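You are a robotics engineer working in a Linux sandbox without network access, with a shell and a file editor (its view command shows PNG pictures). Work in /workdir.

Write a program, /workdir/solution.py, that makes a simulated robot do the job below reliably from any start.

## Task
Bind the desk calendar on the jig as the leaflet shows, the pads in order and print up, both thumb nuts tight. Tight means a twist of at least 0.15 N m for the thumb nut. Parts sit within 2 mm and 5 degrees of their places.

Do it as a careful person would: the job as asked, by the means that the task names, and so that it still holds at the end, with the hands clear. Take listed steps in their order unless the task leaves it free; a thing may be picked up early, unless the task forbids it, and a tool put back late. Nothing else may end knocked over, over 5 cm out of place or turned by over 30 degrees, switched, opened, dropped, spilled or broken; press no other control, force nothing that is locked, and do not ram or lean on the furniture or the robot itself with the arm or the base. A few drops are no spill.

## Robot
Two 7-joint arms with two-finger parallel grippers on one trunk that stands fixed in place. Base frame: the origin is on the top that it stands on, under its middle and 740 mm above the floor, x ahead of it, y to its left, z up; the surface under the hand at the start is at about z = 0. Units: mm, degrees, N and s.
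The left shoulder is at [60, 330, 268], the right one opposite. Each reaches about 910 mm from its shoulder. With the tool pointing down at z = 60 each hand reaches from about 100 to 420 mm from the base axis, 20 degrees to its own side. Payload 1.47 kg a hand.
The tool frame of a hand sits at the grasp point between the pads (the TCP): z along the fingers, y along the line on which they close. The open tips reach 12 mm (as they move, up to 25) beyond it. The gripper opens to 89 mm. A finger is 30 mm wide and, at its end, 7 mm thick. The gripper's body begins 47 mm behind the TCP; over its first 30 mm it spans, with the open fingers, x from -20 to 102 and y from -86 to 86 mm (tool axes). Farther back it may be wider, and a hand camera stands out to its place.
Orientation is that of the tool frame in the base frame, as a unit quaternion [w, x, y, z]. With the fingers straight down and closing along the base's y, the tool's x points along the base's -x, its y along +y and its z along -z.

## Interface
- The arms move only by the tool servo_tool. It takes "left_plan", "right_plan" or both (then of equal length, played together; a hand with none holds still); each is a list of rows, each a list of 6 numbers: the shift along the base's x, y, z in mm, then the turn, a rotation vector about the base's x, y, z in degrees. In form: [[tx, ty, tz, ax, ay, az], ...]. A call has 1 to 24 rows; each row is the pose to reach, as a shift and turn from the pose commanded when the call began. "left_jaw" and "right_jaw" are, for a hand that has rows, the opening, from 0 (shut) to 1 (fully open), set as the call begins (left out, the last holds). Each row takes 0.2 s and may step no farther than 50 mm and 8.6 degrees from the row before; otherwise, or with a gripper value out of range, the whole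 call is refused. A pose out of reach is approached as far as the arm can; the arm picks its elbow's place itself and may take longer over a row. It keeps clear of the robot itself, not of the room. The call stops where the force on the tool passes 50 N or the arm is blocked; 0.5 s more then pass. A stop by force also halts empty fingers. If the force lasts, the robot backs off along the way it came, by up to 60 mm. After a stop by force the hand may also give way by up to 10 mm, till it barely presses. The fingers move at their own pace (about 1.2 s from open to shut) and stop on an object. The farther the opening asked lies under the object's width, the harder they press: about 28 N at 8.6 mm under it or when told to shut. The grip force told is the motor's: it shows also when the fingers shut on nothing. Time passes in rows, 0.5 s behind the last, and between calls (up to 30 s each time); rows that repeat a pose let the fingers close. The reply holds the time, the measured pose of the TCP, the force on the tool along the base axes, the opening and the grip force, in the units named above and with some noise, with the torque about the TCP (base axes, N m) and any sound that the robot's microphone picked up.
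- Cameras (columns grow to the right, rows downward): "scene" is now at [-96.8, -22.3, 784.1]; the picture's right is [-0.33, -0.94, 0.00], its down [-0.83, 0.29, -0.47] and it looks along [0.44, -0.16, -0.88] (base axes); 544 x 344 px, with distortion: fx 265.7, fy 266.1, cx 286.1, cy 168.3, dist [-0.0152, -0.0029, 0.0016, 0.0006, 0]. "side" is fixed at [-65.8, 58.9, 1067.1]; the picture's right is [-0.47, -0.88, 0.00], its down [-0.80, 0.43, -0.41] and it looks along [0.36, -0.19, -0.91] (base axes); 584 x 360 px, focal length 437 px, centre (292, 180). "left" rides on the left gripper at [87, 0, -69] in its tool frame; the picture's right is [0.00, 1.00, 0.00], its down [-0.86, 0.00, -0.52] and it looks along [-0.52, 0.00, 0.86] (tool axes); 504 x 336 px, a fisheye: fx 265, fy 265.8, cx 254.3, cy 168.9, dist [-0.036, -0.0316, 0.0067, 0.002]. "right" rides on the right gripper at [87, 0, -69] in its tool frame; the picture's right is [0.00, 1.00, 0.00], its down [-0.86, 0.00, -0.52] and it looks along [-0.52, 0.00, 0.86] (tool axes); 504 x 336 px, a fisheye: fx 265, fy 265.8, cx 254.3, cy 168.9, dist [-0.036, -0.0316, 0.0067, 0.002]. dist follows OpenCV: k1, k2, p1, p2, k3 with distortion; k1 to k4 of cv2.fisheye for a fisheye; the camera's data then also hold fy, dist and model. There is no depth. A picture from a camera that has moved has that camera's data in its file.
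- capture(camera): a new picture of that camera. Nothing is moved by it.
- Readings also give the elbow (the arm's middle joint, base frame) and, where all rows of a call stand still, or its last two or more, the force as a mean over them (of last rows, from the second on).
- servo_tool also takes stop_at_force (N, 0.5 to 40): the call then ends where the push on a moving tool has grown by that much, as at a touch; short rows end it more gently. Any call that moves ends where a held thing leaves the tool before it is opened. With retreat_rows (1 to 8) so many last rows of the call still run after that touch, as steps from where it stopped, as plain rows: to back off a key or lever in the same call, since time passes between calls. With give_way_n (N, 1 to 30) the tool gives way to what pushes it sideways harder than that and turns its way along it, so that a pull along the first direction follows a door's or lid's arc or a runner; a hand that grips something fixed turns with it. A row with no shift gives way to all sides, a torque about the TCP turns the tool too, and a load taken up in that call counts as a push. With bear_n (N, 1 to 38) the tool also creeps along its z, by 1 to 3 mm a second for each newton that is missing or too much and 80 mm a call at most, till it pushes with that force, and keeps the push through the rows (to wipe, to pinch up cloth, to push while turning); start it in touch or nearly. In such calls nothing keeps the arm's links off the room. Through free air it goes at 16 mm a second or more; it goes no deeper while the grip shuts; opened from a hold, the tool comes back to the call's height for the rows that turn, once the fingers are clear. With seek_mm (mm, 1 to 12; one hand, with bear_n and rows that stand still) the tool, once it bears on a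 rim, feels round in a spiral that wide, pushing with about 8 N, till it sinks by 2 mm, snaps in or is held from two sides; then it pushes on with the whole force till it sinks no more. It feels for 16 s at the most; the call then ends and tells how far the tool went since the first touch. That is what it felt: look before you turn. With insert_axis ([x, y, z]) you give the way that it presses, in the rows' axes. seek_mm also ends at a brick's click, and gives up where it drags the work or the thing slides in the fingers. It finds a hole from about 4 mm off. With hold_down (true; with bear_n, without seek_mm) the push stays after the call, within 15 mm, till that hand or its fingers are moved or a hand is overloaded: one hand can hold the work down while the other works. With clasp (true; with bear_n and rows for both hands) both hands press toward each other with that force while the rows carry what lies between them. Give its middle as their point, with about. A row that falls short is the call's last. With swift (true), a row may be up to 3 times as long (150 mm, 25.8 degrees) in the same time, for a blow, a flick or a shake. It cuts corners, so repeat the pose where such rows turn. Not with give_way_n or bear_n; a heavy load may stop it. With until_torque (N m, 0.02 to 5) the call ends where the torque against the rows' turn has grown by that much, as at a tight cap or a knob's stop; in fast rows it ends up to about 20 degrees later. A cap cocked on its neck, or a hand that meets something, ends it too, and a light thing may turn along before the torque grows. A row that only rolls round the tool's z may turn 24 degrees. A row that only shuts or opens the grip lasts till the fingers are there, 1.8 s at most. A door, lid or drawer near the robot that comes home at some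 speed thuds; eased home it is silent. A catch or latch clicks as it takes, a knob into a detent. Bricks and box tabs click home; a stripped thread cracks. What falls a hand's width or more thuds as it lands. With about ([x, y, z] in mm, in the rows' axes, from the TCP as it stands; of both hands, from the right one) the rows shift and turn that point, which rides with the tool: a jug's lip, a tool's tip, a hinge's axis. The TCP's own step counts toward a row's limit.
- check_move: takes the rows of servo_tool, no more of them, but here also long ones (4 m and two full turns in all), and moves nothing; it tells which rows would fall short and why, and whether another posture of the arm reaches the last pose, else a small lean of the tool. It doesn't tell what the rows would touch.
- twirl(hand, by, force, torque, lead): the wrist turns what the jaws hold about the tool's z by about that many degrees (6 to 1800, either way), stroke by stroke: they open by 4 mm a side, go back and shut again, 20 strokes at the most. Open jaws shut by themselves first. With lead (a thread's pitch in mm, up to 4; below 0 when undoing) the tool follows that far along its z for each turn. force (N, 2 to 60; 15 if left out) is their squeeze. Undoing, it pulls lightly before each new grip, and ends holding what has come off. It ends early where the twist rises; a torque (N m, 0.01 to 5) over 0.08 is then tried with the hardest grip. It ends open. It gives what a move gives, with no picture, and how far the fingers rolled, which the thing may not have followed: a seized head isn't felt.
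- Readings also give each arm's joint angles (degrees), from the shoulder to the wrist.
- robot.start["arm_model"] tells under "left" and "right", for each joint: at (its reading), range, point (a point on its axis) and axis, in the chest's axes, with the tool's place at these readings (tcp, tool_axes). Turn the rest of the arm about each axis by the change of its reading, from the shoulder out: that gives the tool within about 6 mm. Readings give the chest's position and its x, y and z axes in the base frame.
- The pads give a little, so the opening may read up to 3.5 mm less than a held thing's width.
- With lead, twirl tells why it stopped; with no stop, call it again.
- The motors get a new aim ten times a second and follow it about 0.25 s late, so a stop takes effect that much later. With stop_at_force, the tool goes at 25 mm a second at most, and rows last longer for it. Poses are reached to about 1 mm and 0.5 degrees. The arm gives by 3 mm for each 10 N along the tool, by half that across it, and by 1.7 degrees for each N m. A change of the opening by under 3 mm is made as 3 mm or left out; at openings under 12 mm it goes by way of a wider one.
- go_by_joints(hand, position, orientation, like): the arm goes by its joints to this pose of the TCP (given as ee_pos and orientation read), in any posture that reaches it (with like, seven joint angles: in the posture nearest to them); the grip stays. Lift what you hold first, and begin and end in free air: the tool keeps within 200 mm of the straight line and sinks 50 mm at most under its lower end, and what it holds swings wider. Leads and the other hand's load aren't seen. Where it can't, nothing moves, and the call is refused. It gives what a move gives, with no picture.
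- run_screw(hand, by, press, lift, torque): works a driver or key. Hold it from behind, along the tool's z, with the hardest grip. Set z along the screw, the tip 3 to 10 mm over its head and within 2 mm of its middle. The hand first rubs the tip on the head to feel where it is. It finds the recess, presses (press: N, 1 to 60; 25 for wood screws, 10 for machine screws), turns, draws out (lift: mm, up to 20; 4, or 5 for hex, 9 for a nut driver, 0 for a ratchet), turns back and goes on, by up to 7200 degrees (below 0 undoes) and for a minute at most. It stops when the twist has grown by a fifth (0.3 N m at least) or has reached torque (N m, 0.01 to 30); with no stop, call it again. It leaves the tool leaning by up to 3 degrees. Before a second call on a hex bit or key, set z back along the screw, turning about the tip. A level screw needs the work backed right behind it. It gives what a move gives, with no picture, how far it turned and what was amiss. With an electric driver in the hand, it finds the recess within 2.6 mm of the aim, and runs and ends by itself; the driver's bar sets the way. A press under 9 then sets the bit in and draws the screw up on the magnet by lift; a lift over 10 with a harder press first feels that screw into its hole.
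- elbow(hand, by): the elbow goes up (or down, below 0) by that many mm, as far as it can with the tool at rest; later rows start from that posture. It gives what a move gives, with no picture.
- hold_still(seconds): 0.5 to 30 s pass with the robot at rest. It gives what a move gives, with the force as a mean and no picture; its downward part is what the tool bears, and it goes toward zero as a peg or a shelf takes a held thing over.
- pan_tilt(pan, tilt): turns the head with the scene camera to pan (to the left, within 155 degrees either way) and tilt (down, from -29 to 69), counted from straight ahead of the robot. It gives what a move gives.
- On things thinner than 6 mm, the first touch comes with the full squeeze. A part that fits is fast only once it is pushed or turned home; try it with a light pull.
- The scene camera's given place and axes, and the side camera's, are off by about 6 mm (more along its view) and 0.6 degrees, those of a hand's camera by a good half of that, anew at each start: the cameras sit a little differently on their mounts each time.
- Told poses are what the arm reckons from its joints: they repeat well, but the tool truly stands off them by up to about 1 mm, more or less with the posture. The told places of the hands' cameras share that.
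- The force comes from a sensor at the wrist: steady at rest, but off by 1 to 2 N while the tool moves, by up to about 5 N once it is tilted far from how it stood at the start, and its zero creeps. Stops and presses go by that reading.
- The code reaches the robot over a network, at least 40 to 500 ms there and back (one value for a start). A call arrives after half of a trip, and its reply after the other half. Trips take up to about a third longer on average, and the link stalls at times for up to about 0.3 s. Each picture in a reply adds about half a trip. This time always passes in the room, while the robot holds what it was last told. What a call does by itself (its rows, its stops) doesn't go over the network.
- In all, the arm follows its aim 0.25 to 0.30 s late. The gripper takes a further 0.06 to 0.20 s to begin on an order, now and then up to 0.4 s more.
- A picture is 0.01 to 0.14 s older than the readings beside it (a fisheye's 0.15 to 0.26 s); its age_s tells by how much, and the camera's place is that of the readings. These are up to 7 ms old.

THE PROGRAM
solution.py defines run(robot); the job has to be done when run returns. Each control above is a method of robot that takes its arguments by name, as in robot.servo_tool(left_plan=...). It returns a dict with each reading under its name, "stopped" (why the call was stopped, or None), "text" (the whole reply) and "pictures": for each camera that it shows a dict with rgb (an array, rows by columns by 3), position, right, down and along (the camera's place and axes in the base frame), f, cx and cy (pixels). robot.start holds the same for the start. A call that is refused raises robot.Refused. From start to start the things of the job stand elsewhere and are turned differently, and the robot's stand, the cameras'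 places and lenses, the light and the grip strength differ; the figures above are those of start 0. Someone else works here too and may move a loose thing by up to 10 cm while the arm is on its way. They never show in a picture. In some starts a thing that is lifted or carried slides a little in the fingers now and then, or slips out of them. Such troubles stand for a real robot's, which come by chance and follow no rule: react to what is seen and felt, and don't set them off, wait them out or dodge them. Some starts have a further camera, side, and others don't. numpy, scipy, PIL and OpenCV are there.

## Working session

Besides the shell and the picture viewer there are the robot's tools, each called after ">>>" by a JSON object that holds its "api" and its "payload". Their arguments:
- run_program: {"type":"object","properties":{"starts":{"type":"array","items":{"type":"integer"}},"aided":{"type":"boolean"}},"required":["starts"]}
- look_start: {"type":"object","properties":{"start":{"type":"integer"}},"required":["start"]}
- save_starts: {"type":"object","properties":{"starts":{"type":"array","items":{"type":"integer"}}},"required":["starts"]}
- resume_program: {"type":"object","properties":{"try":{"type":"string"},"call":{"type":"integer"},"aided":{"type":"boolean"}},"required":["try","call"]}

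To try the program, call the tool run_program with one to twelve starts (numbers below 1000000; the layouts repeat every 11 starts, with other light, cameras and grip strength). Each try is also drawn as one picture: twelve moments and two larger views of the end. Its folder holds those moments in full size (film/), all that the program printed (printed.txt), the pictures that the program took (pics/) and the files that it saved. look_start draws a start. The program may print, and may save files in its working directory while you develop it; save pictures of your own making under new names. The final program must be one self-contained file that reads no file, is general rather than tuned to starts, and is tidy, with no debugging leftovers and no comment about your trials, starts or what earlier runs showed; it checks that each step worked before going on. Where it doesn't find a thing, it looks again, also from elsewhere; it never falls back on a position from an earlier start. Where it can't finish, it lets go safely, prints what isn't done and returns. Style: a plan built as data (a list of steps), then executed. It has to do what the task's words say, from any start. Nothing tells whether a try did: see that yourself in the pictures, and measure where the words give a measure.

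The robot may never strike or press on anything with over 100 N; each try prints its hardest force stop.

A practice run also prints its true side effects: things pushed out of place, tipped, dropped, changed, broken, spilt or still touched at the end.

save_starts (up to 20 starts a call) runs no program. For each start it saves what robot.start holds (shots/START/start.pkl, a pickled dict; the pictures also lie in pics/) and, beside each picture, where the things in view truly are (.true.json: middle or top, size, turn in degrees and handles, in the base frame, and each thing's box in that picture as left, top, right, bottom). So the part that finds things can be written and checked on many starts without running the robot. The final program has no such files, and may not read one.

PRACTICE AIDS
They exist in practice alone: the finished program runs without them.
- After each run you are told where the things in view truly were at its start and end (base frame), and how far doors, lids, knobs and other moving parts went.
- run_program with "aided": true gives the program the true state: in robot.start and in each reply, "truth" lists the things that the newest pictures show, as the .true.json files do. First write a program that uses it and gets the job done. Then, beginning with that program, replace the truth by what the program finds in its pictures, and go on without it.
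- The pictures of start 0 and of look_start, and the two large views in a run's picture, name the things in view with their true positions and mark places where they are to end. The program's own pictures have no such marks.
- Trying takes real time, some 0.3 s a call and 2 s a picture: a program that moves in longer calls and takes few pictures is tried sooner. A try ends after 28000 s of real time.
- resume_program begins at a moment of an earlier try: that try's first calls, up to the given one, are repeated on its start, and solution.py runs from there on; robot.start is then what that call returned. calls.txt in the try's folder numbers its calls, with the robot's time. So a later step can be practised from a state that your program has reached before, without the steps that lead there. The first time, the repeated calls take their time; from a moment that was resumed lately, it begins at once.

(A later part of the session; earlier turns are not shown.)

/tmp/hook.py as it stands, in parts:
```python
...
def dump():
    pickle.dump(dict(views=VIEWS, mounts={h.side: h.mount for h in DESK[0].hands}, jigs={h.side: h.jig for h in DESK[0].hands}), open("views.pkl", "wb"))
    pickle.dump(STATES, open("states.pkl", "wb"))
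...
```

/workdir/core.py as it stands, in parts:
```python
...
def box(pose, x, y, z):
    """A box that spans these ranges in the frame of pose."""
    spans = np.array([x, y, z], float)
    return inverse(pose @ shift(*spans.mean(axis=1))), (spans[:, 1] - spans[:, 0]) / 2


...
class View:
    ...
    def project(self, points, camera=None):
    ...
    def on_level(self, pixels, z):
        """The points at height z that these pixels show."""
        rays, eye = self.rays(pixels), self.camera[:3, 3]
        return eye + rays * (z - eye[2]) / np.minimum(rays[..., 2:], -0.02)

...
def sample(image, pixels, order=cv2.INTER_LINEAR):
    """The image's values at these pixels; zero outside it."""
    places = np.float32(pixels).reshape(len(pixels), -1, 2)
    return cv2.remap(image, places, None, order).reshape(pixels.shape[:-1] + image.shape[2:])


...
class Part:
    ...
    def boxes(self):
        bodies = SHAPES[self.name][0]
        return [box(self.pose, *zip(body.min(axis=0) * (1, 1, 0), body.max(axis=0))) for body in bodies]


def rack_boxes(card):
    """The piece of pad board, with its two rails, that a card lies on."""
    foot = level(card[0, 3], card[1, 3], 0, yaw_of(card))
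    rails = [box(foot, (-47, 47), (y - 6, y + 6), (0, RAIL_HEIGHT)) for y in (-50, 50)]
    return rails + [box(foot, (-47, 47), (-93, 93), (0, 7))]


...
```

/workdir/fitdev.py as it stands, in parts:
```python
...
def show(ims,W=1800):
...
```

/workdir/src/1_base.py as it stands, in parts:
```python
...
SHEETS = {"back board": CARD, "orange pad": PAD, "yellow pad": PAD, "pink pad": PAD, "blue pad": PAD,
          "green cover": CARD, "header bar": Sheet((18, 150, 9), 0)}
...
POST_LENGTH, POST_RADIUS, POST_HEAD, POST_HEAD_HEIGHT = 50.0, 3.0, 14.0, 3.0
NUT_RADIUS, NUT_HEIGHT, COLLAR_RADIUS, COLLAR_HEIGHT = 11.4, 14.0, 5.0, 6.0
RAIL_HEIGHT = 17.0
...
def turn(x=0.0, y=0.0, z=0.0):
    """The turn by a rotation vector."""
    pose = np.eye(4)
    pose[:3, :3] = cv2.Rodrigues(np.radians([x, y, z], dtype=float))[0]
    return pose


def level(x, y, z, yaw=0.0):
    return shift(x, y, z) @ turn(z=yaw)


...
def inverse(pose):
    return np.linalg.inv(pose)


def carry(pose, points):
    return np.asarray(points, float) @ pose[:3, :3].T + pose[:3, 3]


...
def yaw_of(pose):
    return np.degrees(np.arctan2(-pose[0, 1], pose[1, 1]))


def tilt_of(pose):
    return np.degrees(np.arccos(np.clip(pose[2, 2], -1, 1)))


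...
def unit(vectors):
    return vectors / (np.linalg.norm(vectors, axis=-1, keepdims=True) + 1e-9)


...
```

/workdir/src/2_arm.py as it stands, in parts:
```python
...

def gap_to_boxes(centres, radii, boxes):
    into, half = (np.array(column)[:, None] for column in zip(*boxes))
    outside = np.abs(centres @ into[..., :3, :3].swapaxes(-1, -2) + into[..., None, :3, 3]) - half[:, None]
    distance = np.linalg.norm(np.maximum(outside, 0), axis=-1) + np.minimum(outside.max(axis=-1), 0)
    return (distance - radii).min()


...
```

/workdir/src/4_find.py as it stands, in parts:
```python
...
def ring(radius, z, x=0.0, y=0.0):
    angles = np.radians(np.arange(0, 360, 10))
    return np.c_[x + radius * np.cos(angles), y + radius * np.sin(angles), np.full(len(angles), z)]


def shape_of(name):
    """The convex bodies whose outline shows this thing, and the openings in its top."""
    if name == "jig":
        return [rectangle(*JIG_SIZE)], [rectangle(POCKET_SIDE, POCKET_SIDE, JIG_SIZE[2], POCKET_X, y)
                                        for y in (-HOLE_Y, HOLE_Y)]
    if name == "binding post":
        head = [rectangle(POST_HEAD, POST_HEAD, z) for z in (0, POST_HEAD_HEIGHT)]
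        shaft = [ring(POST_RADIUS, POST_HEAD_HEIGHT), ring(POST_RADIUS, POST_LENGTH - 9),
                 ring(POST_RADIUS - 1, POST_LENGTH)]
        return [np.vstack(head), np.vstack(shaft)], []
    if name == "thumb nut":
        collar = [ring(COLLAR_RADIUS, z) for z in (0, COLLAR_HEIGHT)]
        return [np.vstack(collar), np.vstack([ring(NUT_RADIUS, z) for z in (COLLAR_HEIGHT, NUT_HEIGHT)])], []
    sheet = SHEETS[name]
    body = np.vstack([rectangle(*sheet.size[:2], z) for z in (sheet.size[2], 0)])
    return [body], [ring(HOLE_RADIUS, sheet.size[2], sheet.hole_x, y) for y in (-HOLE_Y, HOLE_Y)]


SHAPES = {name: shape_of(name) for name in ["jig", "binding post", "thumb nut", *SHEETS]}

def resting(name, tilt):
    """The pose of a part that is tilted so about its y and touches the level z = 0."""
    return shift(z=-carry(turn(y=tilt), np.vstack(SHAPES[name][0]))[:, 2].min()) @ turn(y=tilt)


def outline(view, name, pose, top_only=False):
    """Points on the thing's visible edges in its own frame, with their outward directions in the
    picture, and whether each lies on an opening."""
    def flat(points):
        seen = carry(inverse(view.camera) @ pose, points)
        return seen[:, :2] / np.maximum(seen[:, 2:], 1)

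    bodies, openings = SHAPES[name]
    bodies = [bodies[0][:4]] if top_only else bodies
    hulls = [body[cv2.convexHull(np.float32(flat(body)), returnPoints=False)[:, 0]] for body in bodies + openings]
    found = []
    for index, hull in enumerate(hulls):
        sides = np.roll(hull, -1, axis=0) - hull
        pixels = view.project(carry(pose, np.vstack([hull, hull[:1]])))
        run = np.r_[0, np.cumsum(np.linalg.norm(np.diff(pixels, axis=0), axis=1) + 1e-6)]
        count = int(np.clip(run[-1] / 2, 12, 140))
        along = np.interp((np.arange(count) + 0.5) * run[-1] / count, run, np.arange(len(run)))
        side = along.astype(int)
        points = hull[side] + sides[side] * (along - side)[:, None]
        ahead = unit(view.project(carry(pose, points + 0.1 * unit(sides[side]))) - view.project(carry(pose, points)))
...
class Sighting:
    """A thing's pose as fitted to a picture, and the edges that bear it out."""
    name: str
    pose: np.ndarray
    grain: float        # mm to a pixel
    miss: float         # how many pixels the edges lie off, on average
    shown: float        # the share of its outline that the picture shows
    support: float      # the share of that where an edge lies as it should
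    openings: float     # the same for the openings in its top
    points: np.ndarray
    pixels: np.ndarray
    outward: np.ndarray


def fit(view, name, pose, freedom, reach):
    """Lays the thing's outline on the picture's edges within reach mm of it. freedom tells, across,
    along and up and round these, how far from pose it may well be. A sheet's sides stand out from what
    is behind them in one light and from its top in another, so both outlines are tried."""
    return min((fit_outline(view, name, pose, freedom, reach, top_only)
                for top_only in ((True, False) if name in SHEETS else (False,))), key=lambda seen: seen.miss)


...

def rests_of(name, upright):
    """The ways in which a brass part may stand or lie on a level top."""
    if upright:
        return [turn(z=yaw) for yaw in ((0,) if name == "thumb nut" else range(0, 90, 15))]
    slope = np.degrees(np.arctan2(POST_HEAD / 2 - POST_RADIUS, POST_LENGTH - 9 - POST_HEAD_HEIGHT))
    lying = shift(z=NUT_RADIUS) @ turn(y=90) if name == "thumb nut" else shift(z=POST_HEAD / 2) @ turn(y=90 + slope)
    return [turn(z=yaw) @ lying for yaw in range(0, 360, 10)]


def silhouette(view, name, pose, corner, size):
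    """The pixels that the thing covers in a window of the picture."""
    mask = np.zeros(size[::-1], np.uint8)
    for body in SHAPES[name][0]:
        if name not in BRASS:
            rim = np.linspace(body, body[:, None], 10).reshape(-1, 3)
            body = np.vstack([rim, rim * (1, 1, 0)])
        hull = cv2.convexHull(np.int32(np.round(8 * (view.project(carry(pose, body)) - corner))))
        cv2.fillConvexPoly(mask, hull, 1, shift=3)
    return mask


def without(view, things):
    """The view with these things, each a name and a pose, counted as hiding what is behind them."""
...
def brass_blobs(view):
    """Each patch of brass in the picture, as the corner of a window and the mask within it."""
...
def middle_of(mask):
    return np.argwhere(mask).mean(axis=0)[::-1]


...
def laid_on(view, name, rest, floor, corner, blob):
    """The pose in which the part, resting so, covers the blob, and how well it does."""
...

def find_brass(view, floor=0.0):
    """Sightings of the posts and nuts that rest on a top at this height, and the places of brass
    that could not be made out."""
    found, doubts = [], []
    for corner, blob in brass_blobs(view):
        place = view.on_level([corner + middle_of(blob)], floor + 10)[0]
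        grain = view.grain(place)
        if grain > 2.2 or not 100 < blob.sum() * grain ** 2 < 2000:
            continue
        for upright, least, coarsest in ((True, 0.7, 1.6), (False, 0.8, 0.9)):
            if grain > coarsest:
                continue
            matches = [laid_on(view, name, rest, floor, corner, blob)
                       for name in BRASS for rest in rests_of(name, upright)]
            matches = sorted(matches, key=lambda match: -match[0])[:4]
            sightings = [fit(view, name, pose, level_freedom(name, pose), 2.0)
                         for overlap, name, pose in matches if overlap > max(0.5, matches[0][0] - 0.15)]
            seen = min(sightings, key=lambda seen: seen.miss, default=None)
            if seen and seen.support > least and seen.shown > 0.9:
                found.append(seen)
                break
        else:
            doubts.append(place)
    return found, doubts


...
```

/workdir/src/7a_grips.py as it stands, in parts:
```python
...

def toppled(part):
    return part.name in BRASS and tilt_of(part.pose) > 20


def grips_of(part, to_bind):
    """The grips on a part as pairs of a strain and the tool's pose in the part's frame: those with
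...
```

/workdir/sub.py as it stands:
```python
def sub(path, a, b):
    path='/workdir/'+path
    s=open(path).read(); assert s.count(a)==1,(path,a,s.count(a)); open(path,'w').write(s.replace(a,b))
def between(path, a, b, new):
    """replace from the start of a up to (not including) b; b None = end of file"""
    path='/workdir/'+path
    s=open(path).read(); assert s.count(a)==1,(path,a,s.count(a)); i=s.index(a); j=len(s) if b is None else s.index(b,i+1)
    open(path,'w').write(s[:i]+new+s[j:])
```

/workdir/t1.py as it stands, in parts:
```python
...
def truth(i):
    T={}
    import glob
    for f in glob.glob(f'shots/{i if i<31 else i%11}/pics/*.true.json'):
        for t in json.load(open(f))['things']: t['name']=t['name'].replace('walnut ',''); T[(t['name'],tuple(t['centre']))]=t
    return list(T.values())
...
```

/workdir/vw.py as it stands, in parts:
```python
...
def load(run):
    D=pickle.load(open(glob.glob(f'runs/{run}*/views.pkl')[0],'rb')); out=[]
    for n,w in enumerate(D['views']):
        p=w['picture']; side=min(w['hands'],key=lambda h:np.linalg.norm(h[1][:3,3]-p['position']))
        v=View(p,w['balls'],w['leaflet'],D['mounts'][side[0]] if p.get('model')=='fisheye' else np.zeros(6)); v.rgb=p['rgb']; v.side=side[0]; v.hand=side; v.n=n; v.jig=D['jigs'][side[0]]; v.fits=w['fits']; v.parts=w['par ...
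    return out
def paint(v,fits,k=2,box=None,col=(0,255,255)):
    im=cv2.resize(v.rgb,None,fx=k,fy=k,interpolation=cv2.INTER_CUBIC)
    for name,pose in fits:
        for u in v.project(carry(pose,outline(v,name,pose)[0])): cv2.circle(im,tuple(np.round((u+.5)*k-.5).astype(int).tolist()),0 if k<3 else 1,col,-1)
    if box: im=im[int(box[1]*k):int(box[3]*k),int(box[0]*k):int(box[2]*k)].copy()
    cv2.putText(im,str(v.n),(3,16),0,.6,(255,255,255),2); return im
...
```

```bash
cd /workdir && cat > /tmp/e.py <<'E'
from sub import *
sub('src/1_base.py','NUT_RADIUS, NUT_HEIGHT, COLLAR_RADIUS, COLLAR_HEIGHT = 11.4, 14.0, 5.0, 6.0','NUT_RADIUS, NUT_HEIGHT, COLLAR_RADIUS, COLLAR_HEIGHT, BORE_RADIUS = 11.4, 14.0, 7.0, 5.0, 3.3')
sub('src/4_find.py','''    """The convex bodies whose outline shows this thing, and the openings in its top."""''','''    """The convex bodies whose outline shows this thing, and the openings in its top or underside."""''')
sub('src/4_find.py','''        return [np.vstack(collar), np.vstack([ring(NUT_RADIUS, z) for z in (COLLAR_HEIGHT, NUT_HEIGHT)])], []
''','''        wheel = [ring(NUT_RADIUS, z) for z in (COLLAR_HEIGHT, NUT_HEIGHT)]
        return [np.vstack(collar), np.vstack(wheel)], [ring(BORE_RADIUS, 0)]
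''')
sub('src/4_find.py','''    bodies = [bodies[0][:4]] if top_only else bodies
''','''    bodies = [bodies[0][:4]] if top_only else bodies
    eye = carry(inverse(pose), view.camera[:3, 3])
    openings = [rim for rim in openings if unit(eye - rim[0])[2] * (1 if rim[0, 2] else -1) > 0.3]
''')
sub('src/4_find.py','''    openings: float     # the same for the openings in its top''','''    openings: float     # the same for its openings''')
between('src/4_find.py','def rests_of(','def silhouette(','''def rests_of(name, tilt):
    """The poses, so far as they look different, of a brass part that rests at this tilt."""
    yaws = range(0, 360, 10) if tilt % 180 else range(0, 90, 15) if name == "binding post" else (0,)
    return [turn(z=yaw) @ resting(name, tilt) for yaw in yaws]


''')
between('src/4_find.py','def find_brass(',None,'''def made_out(view, corner, blob, floors):
    """The sighting that explains a patch of brass best, as a part resting at one of these heights."""
    matches = [sorted((laid_on(view, name, rest, floor, corner, blob) for rest in rests_of(name, tilt)),
                      key=lambda match: -match[0])[:1 if tilt % 180 == 0 else 4]
               for floor in floors for name in BRASS for tilt in BRASS[name]]
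    least = max(0.5, max(group[0][0] for group in matches) - 0.15)
    sightings = [fit(view, name, pose, RESTING_FREEDOM["brass"], 2.0)
                 for overlap, name, pose in itertools.chain(*matches) if overlap > least]
    return min(sightings, key=lambda seen: seen.miss + 0.06 * toppled(seen) - 0.25 * seen.openings, default=None)


def toppled(part):
    return part.name in BRASS and tilt_of(part.pose) > 20


def find_brass(view, tops=()):
    """Sightings of the posts and nuts that rest on the desk or on these boxes, and the places of
    brass that could not be made out."""
    found, doubts = [], []
    for corner, blob in brass_blobs(view):
        def place(floor):
            return view.on_level([corner + middle_of(blob)], floor + 8)[0]

        grain = view.grain(place(0))
        if grain > 2.2 or not 100 < blob.sum() * grain ** 2 < 2000:
            continue
        floors = {0} | {top_of(top) for top in tops if gap_to_boxes(place(top_of(top))[None, None], 0, [top]) < 12}
        seen = made_out(view, corner, blob, floors) if grain < 1.6 else None
        least, coarsest = (0.75, 1.1) if seen and (toppled(seen) or len(floors) > 1) else (0.7, 1.6)
        if seen and seen.support > least and seen.shown > 0.9 and seen.grain < coarsest:
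            found.append(seen)
        else:
            doubts.append(place(0))
    return found, doubts
''')
sub('src/4_find.py','''SHAPES = {name''','''# How far a part may well be off where it is expected: across, along and up, and round these.
RESTING_FREEDOM = {"brass": (5, 5, 0.5, 0, 0, 15), "sheet": (5, 5, 0.5, 0.5, 0.5, 3)}
SHAPES = {name''')
sub('src/7a_grips.py','''def toppled(part):
    return part.name in BRASS and tilt_of(part.pose) > 20


''','')
sub('src/2_arm.py','''def gap_to_boxes(''','''def top_of(level_box):
    into, half = level_box
    return round(half[2] - into[2, 3], 1)


def gap_to_boxes(''')
E
python3 /tmp/e.py && ./build.sh final && cat > t22.py <<'E'
from vw import *
import time
def T(D,n): 
    t=D['views'][n]['truth']; return t if isinstance(t,list) else t['things']
for run,ns in (('023',list(range(4,10))+list(range(12,18))+[20,21,22]+list(range(26,36))),('021',range(8,12))):
    V=load(run); D=pickle.load(open(glob.glob(f'runs/{run}*/views.pkl')[0],'rb'))
    for n in ns:
        t0=time.time(); f,d=find_brass(V[n]); out=[]
        for s in f:
            mid=carry(s.pose,(0,0,7 if 'nut' in s.name else 25)); t=min([t for t in T(D,n) if t['name'].endswith(s.name)],key=lambda t:np.hypot(*(t['centre']-mid)[:2]),default=None)
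            if t is None: out.append('%s ??'%s.name); continue
            if t['tilt']>10 or tilt_of(s.pose)>10 or np.linalg.norm(mid-t['centre'])>3 or (run=='023' and abs(mid[1]-20)<60): out.append('%s tilt %.0f/%.0f yaw %.0f err %s g%.2f m%.2f s%.2f o%.2f'%(s.name[-4:],tilt_of(s.pose),t['tilt'],yaw_of(s.pose),(mid-t['centre']).round(1),s.grain,s.miss,s.support,s.openings))
        print(run,n,len(f),'; '.join(out),'doubts',[p[:2].round().tolist() for p in d],'%.1fs'%(time.time()-t0))
E
python3 t22.py
```

```text
023 4 1  nut tilt 90/83 yaw -131 err [0.3 0.4 0.4] g1.08 m0.41 s0.85 o0.00 doubts [[543.0, -393.0], [370.0, 306.0], [367.0, 209.0], [243.0, -257.0]] 0.6s
023 5 2  nut tilt 90/83 yaw -139 err [0.9 0.3 0.4] g1.01 m0.38 s0.94 o0.00 doubts [] 0.3s
023 6 0  doubts [[234.0, -262.0], [372.0, 24.0]] 0.3s
023 7 1  nut tilt 90/83 yaw -137 err [0.8 1.  0.4] g0.85 m0.25 s1.00 o0.00 doubts [] 0.3s
023 8 1  nut tilt 90/83 yaw -136 err [0.6 0.9 0.1] g0.52 m0.44 s0.97 o0.65 doubts [[395.0, -377.0]] 0.3s
023 9 1  nut tilt 90/83 yaw -135 err [0.9 1.2 0.6] g0.44 m0.36 s0.99 o0.91 doubts [[403.0, -414.0]] 0.3s
023 12 1  nut tilt 0/180 yaw 7 err [-1.1 -0.4 -0. ] g1.12 m0.20 s1.00 o0.00 doubts [[543.0, -392.0], [370.0, 304.0], [367.0, 210.0], [243.0, -257.0]] 0.7s
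023 13 2  nut tilt 0/180 yaw 4 err [ 1.3 -1.6 -0. ] g1.04 m0.24 s1.00 o0.00 doubts [] 0.4s
023 14 1  nut tilt 0/180 yaw -5 err [ 0.4  1.  -0. ] g0.85 m0.27 s0.98 o0.00 doubts [[234.0, -262.0]] 0.3s
023 15 1  nut tilt 0/180 yaw -4 err [-1.1 -2.  -0. ] g0.86 m0.20 s0.98 o0.00 doubts [] 0.3s
023 16 1  nut tilt 0/180 yaw -3 err [-1.4 -3.  -0.2] g0.55 m0.33 s1.00 o0.00 doubts [] 0.3s
023 17 1  nut tilt 0/180 yaw 2 err [-1.8 -3.5 -0.1] g0.47 m0.60 s0.73 o0.00 doubts [] 0.4s
023 20 0  doubts [[543.0, -393.0], [402.0, -338.0], [370.0, 25.0]] 0.2s
023 21 2  nut tilt 90/90 yaw 79 err [ 0.1 -0.4  0.4] g0.85 m0.47 s0.83 o0.00 doubts [[353.0, 219.0]] 0.4s
023 22 1  nut tilt 90/90 yaw 88 err [ 0.  -2.1  0.2] g0.60 m0.28 s0.97 o0.00 doubts [] 0.3s
023 26 1  nut tilt 0/0 yaw -2 err [-0.4  0.2 -0. ] g0.87 m0.22 s1.00 o0.00 doubts [[543.0, -392.0], [404.0, -339.0], [370.0, 213.0]] 0.4s
023 27 2  nut tilt 0/0 yaw -1 err [ 1.1 -0.1 -0. ] g0.88 m0.21 s1.00 o0.00 doubts [[353.0, 219.0]] 0.5s
023 28 1  nut tilt 0/0 yaw -3 err [ 0.  -0.3 -0.1] g0.88 m0.19 s1.00 o0.00 doubts [] 0.3s
023 29 1  nut tilt 0/0 yaw -10 err [ 0.2 -0.9 -0.2] g0.58 m0.30 s1.00 o0.00 doubts [] 0.3s
023 30 0  doubts [[369.0, 46.0]] 0.3s
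023 31 0  doubts [[368.0, 15.0]] 0.2s
023 32 2  nut tilt 0/0 yaw -5 err [ 0.1 -0.  -0. ] g1.12 m0.20 s1.00 o0.00;  nut tilt 0/0 yaw -0 err [ 1.7  3.8 -0. ] g1.50 m0.27 s1.00 o0.00 doubts [[543.0, -393.0], [370.0, 306.0], [368.0, 211.0]] 0.6s
023 33 2  nut tilt 0/0 yaw 6 err [ 1.1 -1.2 -0. ] g1.05 m0.20 s1.00 o0.00 doubts [[231.0, -263.0]] 0.5s
023 34 1  nut tilt 0/0 yaw -1 err [ 0.6  0.8 -0. ] g0.83 m0.24 s1.00 o0.00 doubts [[234.0, -261.0]] 0.3s
023 35 1  nut tilt 0/0 yaw -4 err [ 0.2 -1.1 -0. ] g0.88 m0.19 s1.00 o0.00 doubts [] 0.3s
021 8 1  doubts [[373.0, 207.0], [241.0, -258.0]] 0.4s
021 9 2 post tilt 96/95 yaw -126 err [-0.8  0.1 -0.3] g1.00 m0.36 s1.00 o0.00 doubts [[362.0, 217.0]] 0.5s
021 10 2 post tilt 96/95 yaw -126 err [-0.8 -0.3 -0.4] g0.84 m0.29 s1.00 o0.00 doubts [] 0.4s
021 11 2 post tilt 96/95 yaw -126 err [-0.1  0.3 -0.4] g0.83 m0.32 s0.95 o0.00 doubts [] 0.4s
```

```bash
cd /workdir && cat > t23.py <<'E'
from vw import *
V=load('023'); D=pickle.load(open(glob.glob('runs/023*/views.pkl')[0],'rb')); ims=[]
for n in (12,13,14,15,16,17,6,20,30,31):
    v=V[n]; t=min([t for t in D['views'][n]['truth'] if 'nut' in t['name']],key=lambda t:abs(t['centre'][1]-20))
    fits=[]
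    for c,b in brass_blobs(v):
        if np.linalg.norm(c+middle_of(b)-v.project(np.array([t['centre']]))[0])<15:
            for tilt in (0,90,180):
                o,_,p=max((laid_on(v,'thumb nut',r,0,c,b) for r in rests_of('thumb nut',tilt)),key=lambda m:m[0]); s=fit(v,'thumb nut',p,RESTING_FREEDOM['brass'],2.0)
                print(n,tilt,'ov %.2f m %.2f s %.2f o %.2f sh %.2f g %.2f'%(o,s.miss,s.support,s.openings,s.shown,s.grain),end=' | ')
                if abs(tilt-t['tilt'])<20: fits=[('thumb nut',s.pose)]
    print()
    u=v.project(np.array([t['centre']]))[0]; r=22/v.grain(np.array(t['centre'])); k=150/r
    ims.append(cv2.resize(paint(v,fits,k,(max(0,u[0]-r),max(0,u[1]-r),u[0]+r,u[1]+r)),(300,300)))
show(ims,1500)
E
python3 t23.py
```

```text
12 0 ov 0.86 m 0.20 s 1.00 o 0.00 sh 1.00 g 1.12 | 12 90 ov 0.86 m 0.63 s 0.67 o 0.00 sh 1.00 g 1.07 | 12 180 ov 0.90 m 0.50 s 1.00 o 0.00 sh 1.00 g 1.07 | 
13 0 ov 0.88 m 0.24 s 1.00 o 0.00 sh 1.00 g 1.04 | 13 90 ov 0.94 m 0.59 s 1.00 o 0.00 sh 1.00 g 0.98 | 13 180 ov 0.92 m 0.41 s 1.00 o 0.25 sh 1.00 g 1.00 | 
14 0 ov 0.92 m 0.27 s 0.98 o 0.00 sh 1.00 g 0.85 | 14 90 ov 0.91 m 0.70 s 0.80 o 0.00 sh 1.00 g 0.80 | 14 180 ov 0.96 m 0.41 s 1.00 o 0.50 sh 1.00 g 0.81 | 
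15 0 ov 0.91 m 0.20 s 0.98 o 0.00 sh 1.00 g 0.86 | 15 90 ov 0.93 m 0.64 s 0.98 o 0.00 sh 1.00 g 0.80 | 15 180 ov 0.96 m 0.35 s 1.00 o 0.33 sh 1.00 g 0.82 | 
16 0 ov 0.94 m 0.33 s 1.00 o 0.00 sh 1.00 g 0.55 | 16 90 ov 0.89 m 0.81 s 0.66 o 0.00 sh 1.00 g 0.50 | 16 180 ov 0.97 m 0.54 s 0.99 o 0.12 sh 1.00 g 0.53 | 
17 0 ov 0.92 m 0.60 s 0.73 o 0.00 sh 1.00 g 0.47 | 17 90 ov 0.81 m 0.96 s 0.58 o 0.00 sh 1.00 g 0.42 | 17 180 ov 0.94 m 0.69 s 0.82 o 0.00 sh 1.00 g 0.46 | 
6 0 ov 0.70 m 0.73 s 0.65 o 0.00 sh 1.00 g 0.86 | 6 90 ov 0.81 m 0.56 s 0.72 o 0.00 sh 1.00 g 0.83 | 6 180 ov 0.73 m 0.82 s 0.59 o 0.42 sh 1.00 g 0.81 | 
20 0 ov 0.61 m 0.84 s 0.53 o 0.00 sh 1.00 g 0.87 | 20 90 ov 0.83 m 0.61 s 0.73 o 0.00 sh 1.00 g 0.83 | 20 180 ov 0.64 m 0.94 s 0.58 o 0.25 sh 1.00 g 0.83 | 
30 0 ov 0.75 m 1.05 s 0.35 o 0.00 sh 0.82 g 0.61 | 30 90 ov 0.79 m 1.19 s 0.31 o 0.00 sh 0.81 g 0.55 | 30 180 ov 0.72 m 1.20 s 0.32 o 0.00 sh 0.97 g 0.58 | 
31 0 ov 0.75 m 1.49 s 0.00 o 0.00 sh 0.87 g 0.64 | 31 90 ov 0.55 m 1.28 s 0.16 o 0.00 sh 1.00 g 0.59 | 31 180 ov 0.72 m 1.26 s 0.25 o 0.00 sh 0.88 g 0.58 | 
```

View /tmp/m.png

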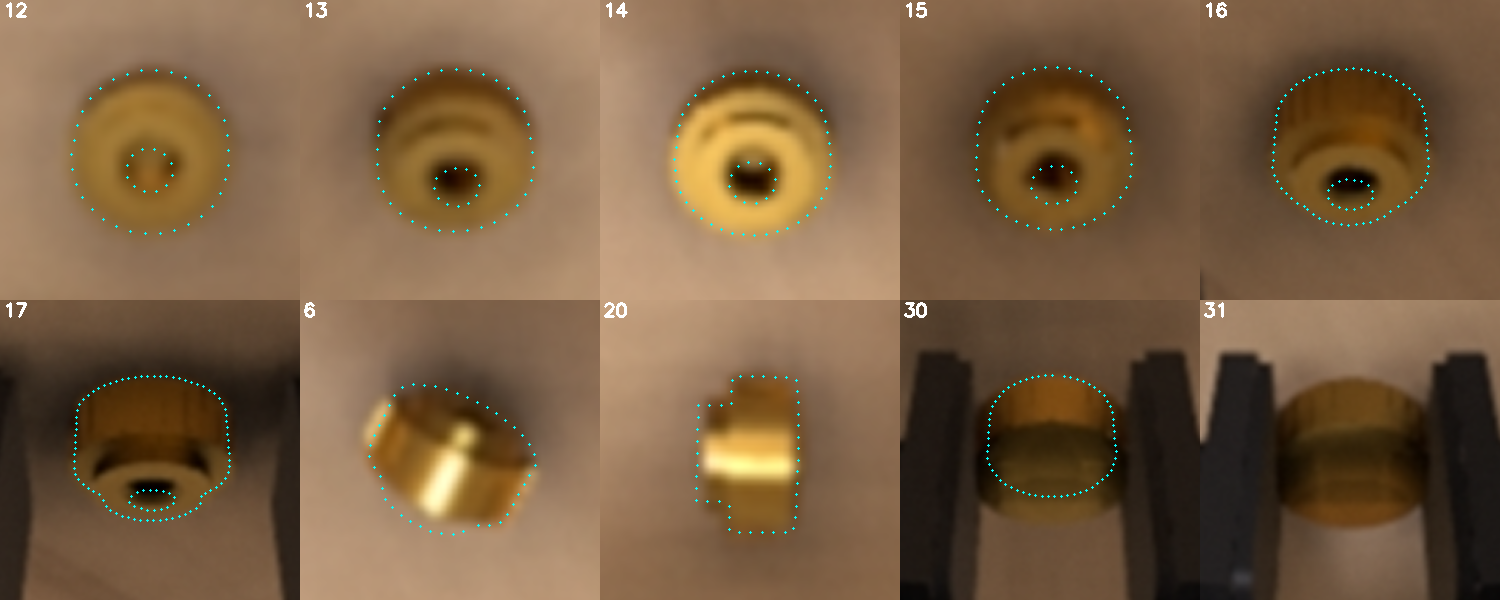

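```bash
cd /workdir && cat > /tmp/e.py <<'E'
from sub import *
sub('src/1_base.py','NUT_RADIUS, NUT_HEIGHT, COLLAR_RADIUS, COLLAR_HEIGHT, BORE_RADIUS = 11.4, 14.0, 7.0, 5.0, 3.3','NUT_RADIUS, NUT_HEIGHT, COLLAR_RADIUS, COLLAR_HEIGHT = 11.4, 14.0, 7.0, 5.0')
sub('src/4_find.py','''and the openings in its top or underside."""''','''and the openings in its top."""''')
sub('src/4_find.py','''np.vstack(wheel)], [ring(BORE_RADIUS, 0)]''','''np.vstack(wheel)], []''')
sub('src/4_find.py','''    eye = carry(inverse(pose), view.camera[:3, 3])
    openings = [rim for rim in openings if unit(eye - rim[0])[2] * (1 if rim[0, 2] else -1) > 0.3]
''','')
sub('src/4_find.py','''    return min(sightings, key=lambda seen: seen.miss + 0.06 * toppled(seen) - 0.25 * seen.openings, default=None)

''','''    return min(sightings, key=lambda seen: seen.miss + 0.06 * toppled(seen) - 0.4 * bore_shown(view, seen), default=None)


def bore_shown(view, seen):
    """From 0 to 1, how plainly a nut's dark bore shows where the sighting has it."""
    if seen.name != "thumb nut" or unit(carry(inverse(seen.pose), view.camera[:3, 3]))[2] > -0.3:
        return 0.0
    bore, rim = (sample(view.colour[..., 2], view.project(carry(seen.pose, ring(radius, 0)))) for radius in (1.2, 5.2))
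    return float(np.clip((np.percentile(rim, 25) - np.median(bore) - 0.2) / 0.5, 0, 1))

''')
E
python3 /tmp/e.py && ./build.sh final && python3 t22.py | cut -c1-110 && cat > t24.py <<'E'
# brass detection over all views of the 017/018 runs, against the starts' truth
from vw import *
import collections
C=collections.Counter()
for d in sorted(glob.glob('runs/01[78]_*')):
    run=d[5:]; s=int(run.split('start')[1]); T=[t for t in truth(s%11) if t['name'] in BRASS]; V=load(run)
    if s in (116,119): V=V[:30]
    for v in V[1:]:
        if v.hand[4]: continue
        J=v.jig; tops=[box(J,(-26,26),(-85,85),(0,30))]
        for n,p,st in v.parts:
            if n in SHEETS:
                tops+=Part(n,p).boxes()
                if not st and p[2,3]>10: tops+=rack_boxes(p)
        f,dd=find_brass(without(v,[(n,p) for n,p,st in v.parts if st and n in BRASS]),tops)
        for x in f:
            t=min(T,key=lambda t:np.hypot(*(t['centre']-x.pose[:3,3])[:2])); e=np.hypot(*(t['centre']-x.pose[:3,3])[:2])
            ok=t['name']==x.name and e<7 and tilt_of(x.pose)<5 and abs(x.pose[2,3])<3; C[x.name,ok]+=1
            if not ok: print(run,v.n,x.name,x.pose[:3,3].round(),'tilt %.0f g%.2f m%.2f s%.2f bore %.2f'%(tilt_of(x.pose),x.grain,x.miss,x.support,bore_shown(v,x)),'near',t['name'],round(e))
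        for p in dd:
            e=min(np.hypot(*(t['centre']-p)[:2]) for t in T); C['doubt',e<30]+=1
print(C)
E
time python3 t24.py | tail -50
```

```text
023 4 1  nut tilt 90/83 yaw -131 err [0.3 0.4 0.4] g1.08 m0.41 s0.85 o0.00 doubts [[543.0, -393.0], [370.0, 30
023 5 2  nut tilt 90/83 yaw -139 err [0.9 0.3 0.4] g1.01 m0.38 s0.94 o0.00 doubts [] 0.2s
023 6 0  doubts [[234.0, -262.0], [372.0, 24.0]] 0.2s
023 7 1  nut tilt 90/83 yaw -137 err [0.8 1.  0.4] g0.85 m0.25 s1.00 o0.00 doubts [] 0.2s
023 8 1  nut tilt 90/83 yaw -137 err [ 0.8  1.  -0. ] g0.52 m0.33 s0.99 o0.00 doubts [[395.0, -377.0]] 0.2s
023 9 1  nut tilt 90/83 yaw -136 err [1.  1.2 0.6] g0.44 m0.33 s0.99 o0.00 doubts [[403.0, -414.0]] 0.2s
023 12 1  nut tilt 0/180 yaw 7 err [-1.1 -0.4 -0. ] g1.12 m0.20 s1.00 o0.00 doubts [[543.0, -392.0], [370.0, 3
023 13 2  nut tilt 180/180 yaw 2 err [-0.9  0.8 -0. ] g1.00 m0.14 s1.00 o0.00 doubts [] 0.3s
023 14 1  nut tilt 180/180 yaw 3 err [-0.5 -1.3 -0. ] g0.81 m0.27 s1.00 o0.00 doubts [[234.0, -262.0]] 0.2s
023 15 1  nut tilt 180/180 yaw -4 err [ 0.4  0.9 -0. ] g0.82 m0.16 s1.00 o0.00 doubts [] 0.2s
023 16 1  nut tilt 180/180 yaw 9 err [0.8 1.  0.1] g0.53 m0.33 s1.00 o0.00 doubts [] 0.2s
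023 17 1  nut tilt 180/180 yaw 8 err [ 1.1  1.8 -0.1] g0.46 m0.53 s0.79 o0.00 doubts [] 0.3s
023 20 0  doubts [[543.0, -393.0], [402.0, -338.0], [370.0, 25.0]] 0.2s
023 21 2  nut tilt 90/90 yaw 79 err [ 0.1 -0.4  0.4] g0.85 m0.47 s0.83 o0.00 doubts [[353.0, 219.0]] 0.3s
023 22 1  nut tilt 90/90 yaw 88 err [ 0.  -2.1  0.2] g0.60 m0.28 s0.97 o0.00 doubts [] 0.2s
023 26 1  nut tilt 0/0 yaw -2 err [-0.4  0.2 -0. ] g0.87 m0.22 s1.00 o0.00 doubts [[543.0, -392.0], [404.0, -3
023 27 2  nut tilt 0/0 yaw -1 err [ 1.1 -0.1 -0. ] g0.88 m0.21 s1.00 o0.00 doubts [[353.0, 219.0]] 0.4s
023 28 1  nut tilt 0/0 yaw -3 err [ 0.  -0.3 -0.1] g0.88 m0.19 s1.00 o0.00 doubts [] 0.2s
023 29 1  nut tilt 0/0 yaw -10 err [ 0.2 -0.9 -0.2] g0.58 m0.30 s1.00 o0.00 doubts [] 0.2s
023 30 0  doubts [[369.0, 46.0]] 0.2s
023 31 0  doubts [[368.0, 15.0]] 0.1s
023 32 2  nut tilt 0/0 yaw -5 err [ 0.1 -0.  -0. ] g1.12 m0.20 s1.00 o0.00;  nut tilt 0/0 yaw -0 err [ 1.7  3.
023 33 2  nut tilt 0/0 yaw 6 err [ 1.1 -1.2 -0. ] g1.05 m0.20 s1.00 o0.00 doubts [[231.0, -263.0]] 0.3s
023 34 1  nut tilt 0/0 yaw -1 err [ 0.6  0.8 -0. ] g0.83 m0.24 s1.00 o0.00 doubts [[234.0, -261.0]] 0.2s
023 35 1  nut tilt 0/0 yaw -4 err [ 0.2 -1.1 -0. ] g0.88 m0.19 s1.00 o0.00 doubts [] 0.2s
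021 8 1  doubts [[373.0, 207.0], [241.0, -258.0]] 0.3s
021 9 2 post tilt 96/95 yaw -126 err [-0.8  0.1 -0.3] g1.00 m0.36 s1.00 o0.00 doubts [[362.0, 217.0]] 0.4s
021 10 2 post tilt 96/95 yaw -126 err [-0.8 -0.3 -0.4] g0.84 m0.29 s1.00 o0.00;  nut tilt 180/0 yaw -2 err [ 1
021 11 2  nut tilt 180/0 yaw 1 err [2.7 1.6 0. ] g0.92 m0.19 s1.00 o0.00; post tilt 96/95 yaw -126 err [-0.1  
017_start0 26 binding post [ 300. -130.   30.] tilt 0 g0.66 m0.56 s0.76 bore 0.00 near binding post 97
017_start0 44 thumb nut [127. -36.  11.] tilt 90 g0.92 m0.32 s0.97 bore 0.00 near thumb nut 15
017_start1 8 binding post [204. -24.   7.] tilt 96 g0.75 m0.40 s0.84 bore 0.00 near binding post 6
017_start1 26 binding post [ 299. -130.   30.] tilt 0 g0.69 m0.52 s0.77 bore 0.00 near binding post 74
017_start1 32 binding post [ 299. -220.   30.] tilt 0 g0.69 m0.50 s0.81 bore 0.00 near binding post 57
017_start2 4 binding post [317. -42.  -0.] tilt 0 g1.01 m0.58 s0.72 bore 0.00 near binding post 7
017_start2 23 binding post [ 320. -157.   30.] tilt 0 g0.83 m0.35 s0.91 bore 0.00 near binding post 3
017_start2 33 binding post [ 300. -131.   30.] tilt 0 g0.72 m0.25 s1.00 bore 0.00 near binding post 35
018_start111 25 binding post [ 310. -119.    0.] tilt 0 g0.81 m0.57 s0.79 bore 0.00 near binding post 77
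018_start111 59 thumb nut [ 147. -281.   14.] tilt 180 g0.81 m0.23 s1.00 bore 0.00 near thumb nut 2
018_start111 90 thumb nut [ 148. -282.   14.] tilt 180 g0.81 m0.19 s1.00 bore 0.00 near thumb nut 1
018_start111 94 thumb nut [230.  43.  -0.] tilt 0 g0.86 m0.28 s0.96 bore 0.00 near binding post 71
018_start111 95 thumb nut [230.  43.  -0.] tilt 0 g0.57 m0.32 s0.97 bore 0.00 near binding post 72
018_start113 9 thumb nut [ 295. -120.   14.] tilt 180 g1.00 m0.18 s1.00 bore 0.00 near thumb nut 1
018_start114 16 thumb nut [ 239. -260.   14.] tilt 180 g0.54 m0.33 s0.98 bore 0.00 near thumb nut 1
018_start114 22 thumb nut [ 243. -262.   14.] tilt 180 g1.00 m0.22 s1.00 bore 0.00 near thumb nut 3
018_start114 27 binding post [ 300. -130.   30.] tilt 0 g0.68 m0.44 s0.78 bore 0.00 near binding post 130
018_start114 27 thumb nut [ 239. -254.    7.] tilt 0 g0.87 m0.19 s1.00 bore 0.00 near thumb nut 7
018_start114 33 binding post [ 301. -220.   30.] tilt 0 g0.70 m0.43 s0.90 bore 0.00 near thumb nut 73
018_start114 57 thumb nut [ 243. -261.    7.] tilt 0 g0.66 m0.36 s0.95 bore 0.00 near thumb nut 3
018_start114 64 thumb nut [ 231. -259.   11.] tilt 90 g0.95 m0.45 s0.97 bore 0.00 near thumb nut 10
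018_start115 1 thumb nut [ 336. -141.   11.] tilt 90 g1.06 m0.39 s0.91 bore 0.00 near thumb nut 7
018_start115 6 thumb nut [ 328. -140.   14.] tilt 180 g0.61 m0.28 s0.98 bore 0.00 near thumb nut 2
018_start115 7 thumb nut [ 327. -141.   14.] tilt 180 g0.97 m0.31 s0.92 bore 0.00 near thumb nut 2
018_start115 15 thumb nut [ 337. -139.   11.] tilt 90 g1.10 m0.45 s0.88 bore 0.00 near thumb nut 8
018_start115 31 binding post [ 299. -220.   30.] tilt 0 g0.69 m0.43 s0.89 bore 0.00 near thumb nut 85
018_start115 49 thumb nut [ 327. -148.    7.] tilt 0 g0.81 m0.27 s0.94 bore 0.00 near thumb nut 7
018_start115 55 thumb nut [ 334. -147.   18.] tilt 90 g0.77 m0.40 s0.89 bore 0.00 near thumb nut 8
018_start115 67 thumb nut [ 337. -144.   11.] tilt 90 g0.82 m0.56 s0.80 bore 0.00 near thumb nut 9
018_start115 73 thumb nut [ 327. -146.    7.] tilt 0 g0.87 m0.29 s0.96 bore 0.00 near thumb nut 6
018_start115 74 thumb nut [ 338. -142.   11.] tilt 90 g0.88 m0.44 s0.85 bore 0.00 near thumb nut 9
018_start115 85 thumb nut [366.  18.  -0.] tilt 0 g1.38 m0.22 s1.00 bore 0.00 near binding post 148
018_start115 93 thumb nut [377.  18.  -0.] tilt 0 g1.23 m0.23 s1.00 bore 0.00 near binding post 157
018_start115 94 thumb nut [368.  19.  -0.] tilt 0 g0.88 m0.22 s1.00 bore 0.00 near binding post 149
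018_start115 95 thumb nut [368.  19.  -0.] tilt 0 g0.59 m0.35 s0.97 bore 0.00 near binding post 149
018_start117 24 binding post [ 351. -131.   30.] tilt 0 g0.66 m0.35 s0.91 bore 0.00 near binding post 99
018_start117 30 binding post [ 350. -220.   30.] tilt 0 g0.66 m0.45 s0.84 bore 0.00 near thumb nut 101
018_start117 86 thumb nut [427.  19.  -0.] tilt 0 g0.85 m0.29 s1.00 bore 0.00 near binding post 67
018_start117 87 thumb nut [416.  18.  11.] tilt 90 g0.51 m0.35 s0.93 bore 0.00 near binding post 65
018_start118 29 thumb nut [ 400. -237.   14.] tilt 180 g0.82 m0.28 s1.00 bore 0.00 near thumb nut 2
018_start119 26 binding post [ 351. -129.   30.] tilt 0 g0.68 m0.45 s0.90 bore 0.00 near binding post 41
018_start120 4 thumb nut [ 474. -285.   11.] tilt 90 g0.82 m0.25 s1.00 bore 0.00 near thumb nut 4
018_start120 30 binding post [ 350. -220.   30.] tilt 0 g0.63 m0.47 s0.78 bore 0.00 near thumb nut 136
018_start120 30 thumb nut [ 465. -271.   11.] tilt 90 g0.74 m0.30 s0.96 bore 0.00 near thumb nut 14
018_start120 57 thumb nut [ 466. -291.   -0.] tilt 0 g1.40 m0.40 s0.84 bore 0.00 near thumb nut 8
018_start120 83 thumb nut [ 470. -283.   14.] tilt 180 g0.85 m0.33 s0.98 bore 0.00 near thumb nut 1
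Counter({('thumb nut', np.True_): 491, ('doubt', np.False_): 343, ('binding post', np.True_): 290, ('doubt', np.True_): 273, ('thumb nut', np.False_): 31, ('binding post', np.False_): 15})
real	6m21.679s
user	6m13.106s
sys	0m3.686s
```

```bash
cd /workdir && cat > t25.py <<'E'
# per blob: best fit for each hypothesis, with the truth
from vw import *
from multiprocessing import Pool
def job(run):
    s=int(run.split('start')[1]); V=load(run); D=pickle.load(open(glob.glob(f'runs/{run}*/views.pkl')[0],'rb')); out=[]
    if s in (116,119): V=V[:30]
    for v in V[1:]:
        if v.hand[4]: continue
        T=[t for t in (D['views'][v.n].get('truth') or truth(s%11)) if t['name'] in BRASS]
        J=v.jig; tops=[box(J,(-26,26),(-85,85),(0,30))]
        for n,p,st in v.parts:
            if n in SHEETS:
                tops+=Part(n,p).boxes()
                if not st and p[2,3]>10: tops+=rack_boxes(p)
        w=without(v,[(n,p) for n,p,st in v.parts if st and n in BRASS])
        for corner,blob in brass_blobs(w):
            place=lambda f: w.on_level([corner+middle_of(blob)],f+8)[0]
            g=w.grain(place(0))
            if g>1.6 or not 100<blob.sum()*g*g<2000 or not T: continue
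            t=min(T,key=lambda t:np.hypot(*(t['centre']-place(t['centre'][2]-8))[:2])); e=np.hypot(*(t['centre']-place(t['centre'][2]-8))[:2])
            if e>14: continue
            floors={0}|{top_of(top) for top in tops if gap_to_boxes(place(top_of(top))[None,None],0,[top])<10}
            H={}
            for f in floors:
                for name in BRASS:
                    for tilt in BRASS[name]:
                        ms=sorted((laid_on(w,name,r,f,corner,blob) for r in rests_of(name,tilt)),key=lambda m:-m[0])[:1 if tilt%180==0 else 4]
                        if ms[0][0]<.5: continue
                        x=min((fit(w,name,p,RESTING_FREEDOM['brass'],2.0) for o,_,p in ms),key=lambda x:x.miss)
                        H[name,tilt,f]=(ms[0][0],x.miss,x.support,x.shown,bore_shown(w,x))
            out.append((run,v.n,t['name'],t.get('tilt',0),g,H))
    return out
runs=[d[5:] for d in sorted(glob.glob('runs/01[78]_*'))]+['021_start114','023_start114']
with Pool(2) as P: R=sum(P.map(job,runs,1),[])
pickle.dump(R,open('/tmp/blobs.pkl','wb')); print(len(R))
E
export OMP_NUM_THREADS=1 OPENBLAS_NUM_THREADS=1; time python3 t25.py; python3 - <<'E'
import pickle,numpy as np
R=pickle.load(open('/tmp/blobs.pkl','rb'))
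print('truly toppled:')
for run,n,name,tilt,g,H in R:
    if tilt>20: print(run[:3],n,name[-4:],tilt,'g%.2f'%g,' '.join('%s%d@%d:%.2f/%.2f/%.2f/%.1f'%(k[0][-1],k[1],k[2],v[0],v[1],v[2],v[4]) for k,v in H.items()))
print('upright but another is better by .08:')
for run,n,name,tilt,g,H in R:
    if tilt<20 and H:
        k=min(H,key=lambda k:H[k][1]); u=H.get((name,0,0),(0,9,0,0,0))
        if (H[k][1]<u[1]-.08 and H[k][2]>.75 and H[k][3]>.9 and k[1]!=180) or max(v[4] for v in H.values())>.1: print(run[4:],n,name[-4:],'g%.2f'%g,'up %.2f/%.2f/%.2f'%u[:3],k[0][-4:],k[1:],'%.2f/%.2f/%.2f'%H[k][:3],'bore',[(k[1],round(v[4],1)) for k,v in H.items() if v[4]>.1])
E
```

```text
1039
truly toppled:
021 9 post 95 g0.99 t96@0:0.63/0.36/1.00/0.0
021 10 post 95 g0.86 t96@0:0.70/0.29/1.00/0.0
021 11 post 95 g0.79 t96@0:0.72/0.32/0.95/0.0
021 17 post 95 g1.31 t96@0:0.79/0.22/1.00/0.0
021 24 post 95 g1.13 t96@0:0.70/0.19/0.96/0.0
021 25 post 95 g1.01 t96@0:0.71/0.24/0.98/0.0
021 26 post 95 g1.07 t96@0:0.72/0.31/0.98/0.0
021 27 post 95 g0.71 
023 4  nut 83 g1.09 t0@0:0.66/0.91/0.50/0.0 t0@0:0.67/0.69/0.71/0.0 t90@0:0.84/0.41/0.85/0.0 t180@0:0.68/0.70/0.71/0.0
023 5  nut 83 g1.03 t0@0:0.60/0.75/0.57/0.0 t90@0:0.86/0.38/0.94/0.0 t180@0:0.64/0.78/0.56/0.0
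023 6  nut 83 g0.83 t0@0:0.70/0.73/0.65/0.0 t90@0:0.81/0.56/0.72/0.0 t180@0:0.73/0.79/0.57/0.0
023 7  nut 83 g0.85 t0@0:0.88/0.52/0.82/0.0 t90@0:0.96/0.25/1.00/0.0 t180@0:0.91/0.54/0.77/0.0
023 8  nut 83 g0.56 t96@0:0.50/1.16/0.27/0.0 t0@0:0.93/0.84/0.56/0.0 t90@0:0.96/0.33/0.99/0.9 t180@0:0.88/1.05/0.35/0.0
023 9  nut 83 g0.50 t0@0:0.79/1.66/0.12/0.0 t90@0:0.97/0.33/0.99/1.0 t180@0:0.74/0.99/0.42/0.0
023 12  nut 180 g1.09 t0@0:0.61/1.04/0.39/0.0 t0@0:0.86/0.20/1.00/0.0 t90@0:0.86/0.57/0.73/0.0 t180@0:0.90/0.15/1.00/0.0
023 13  nut 180 g1.02 t0@0:0.88/0.24/1.00/0.0 t90@0:0.94/0.30/1.00/0.0 t180@0:0.92/0.14/1.00/1.0
023 14  nut 180 g0.83 t0@0:0.92/0.27/0.98/0.0 t90@0:0.91/0.50/0.80/0.0 t180@0:0.96/0.27/1.00/1.0
023 15  nut 180 g0.84 t0@0:0.91/0.20/0.98/0.0 t90@0:0.93/0.35/0.98/0.0 t180@0:0.96/0.16/1.00/0.8
023 16  nut 180 g0.54 t0@0:0.94/0.33/1.00/0.0 t90@0:0.89/0.66/0.66/0.0 t180@0:0.97/0.33/1.00/0.2
023 17  nut 180 g0.45 t96@0:0.59/1.05/0.36/0.0 t0@0:0.92/0.60/0.73/0.0 t90@0:0.81/0.84/0.53/0.0 t180@0:0.94/0.53/0.79/0.6
023 20  nut 90 g0.85 t0@0:0.67/0.92/0.47/0.0 t0@0:0.61/0.84/0.53/0.0 t90@0:0.83/0.56/0.74/0.0 t180@0:0.64/0.86/0.56/0.0
023 21  nut 90 g0.87 t0@0:0.65/0.82/0.58/0.0 t90@0:0.83/0.47/0.83/0.0 t180@0:0.68/0.80/0.55/0.0
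023 22  nut 90 g0.59 t0@0:0.92/0.54/0.81/0.0 t90@0:0.95/0.28/0.97/0.0 t180@0:0.93/0.58/0.75/0.0
023 23  nut 90 g0.50 t96@0:0.50/1.13/0.27/0.0 t0@0:0.89/0.73/0.64/0.0 t90@0:0.98/0.23/0.99/0.0 t180@0:0.84/1.15/0.35/0.0
upright but another is better by .08:
start1 15  nut g1.26 up 0.90/0.38/0.97  nut (90, 0) 0.93/0.29/0.97 bore []
start113 16  nut g0.79 up 0.82/0.51/0.74  nut (0, 0) 0.82/0.51/0.74 bore [(90, 0.4)]
start114 11  nut g1.25 up 0.79/0.51/0.77  nut (90, 0) 0.87/0.37/1.00 bore []
start114 57  nut g0.66 up 0.88/0.46/0.80  nut (0, np.float64(7.0)) 0.81/0.36/0.95 bore []
start114 64  nut g0.95 up 0.66/0.65/0.65  nut (90, 0) 0.87/0.45/0.97 bore []
start115 1  nut g1.06 up 0.75/0.57/0.72  nut (90, 0) 0.88/0.39/0.91 bore []
start115 9  nut g1.18 up 0.63/0.57/0.72  nut (90, 0) 0.76/0.45/0.84 bore []
start115 15  nut g1.10 up 0.71/0.65/0.68  nut (90, 0) 0.84/0.45/0.88 bore []
start115 55  nut g0.81 up 0.79/0.51/0.76  nut (90, np.float64(7.0)) 0.90/0.40/0.89 bore []
start115 74  nut g0.89 up 0.67/0.60/0.69  nut (90, 0) 0.81/0.44/0.85 bore []
start120 4  nut g0.81 up 0.96/0.39/0.93  nut (90, 0) 0.92/0.25/1.00 bore []
real	3m5.121s
user	5m43.884s
sys	0m5.011s
```

```bash
cd /workdir && cat > t26.py <<'E'
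from vw import *
ims=[]
for run,ns in (('018_start114',(11,57,64)),('018_start115',(1,9,15,55,74)),('018_start120',(4,)),('018_start113',(16,))):
  V=load(run); s=int(run[9:])
  for n in ns:
    v=V[n]; c={114:(240,-260),115:(330,-142),120:(470,-283),113:(295,-120)}[s]
    t=min([t for t in truth(s%11) if 'nut' in t['name']],key=lambda t:np.hypot(*(np.array(t['centre'][:2])-c)))
    u=v.project(np.array([t['centre']]))[0]; r=40/v.grain(np.array(t['centre'])); k=150/r
    ims.append(cv2.resize(paint(v,[('thumb nut',level(t['centre'][0],t['centre'][1]+1,0))],k,(max(0,u[0]-r),max(0,u[1]-r),u[0]+r,u[1]+r)),(300,300)))
show(ims,1500)
E
python3 t26.py
```

```text
(no output)
```

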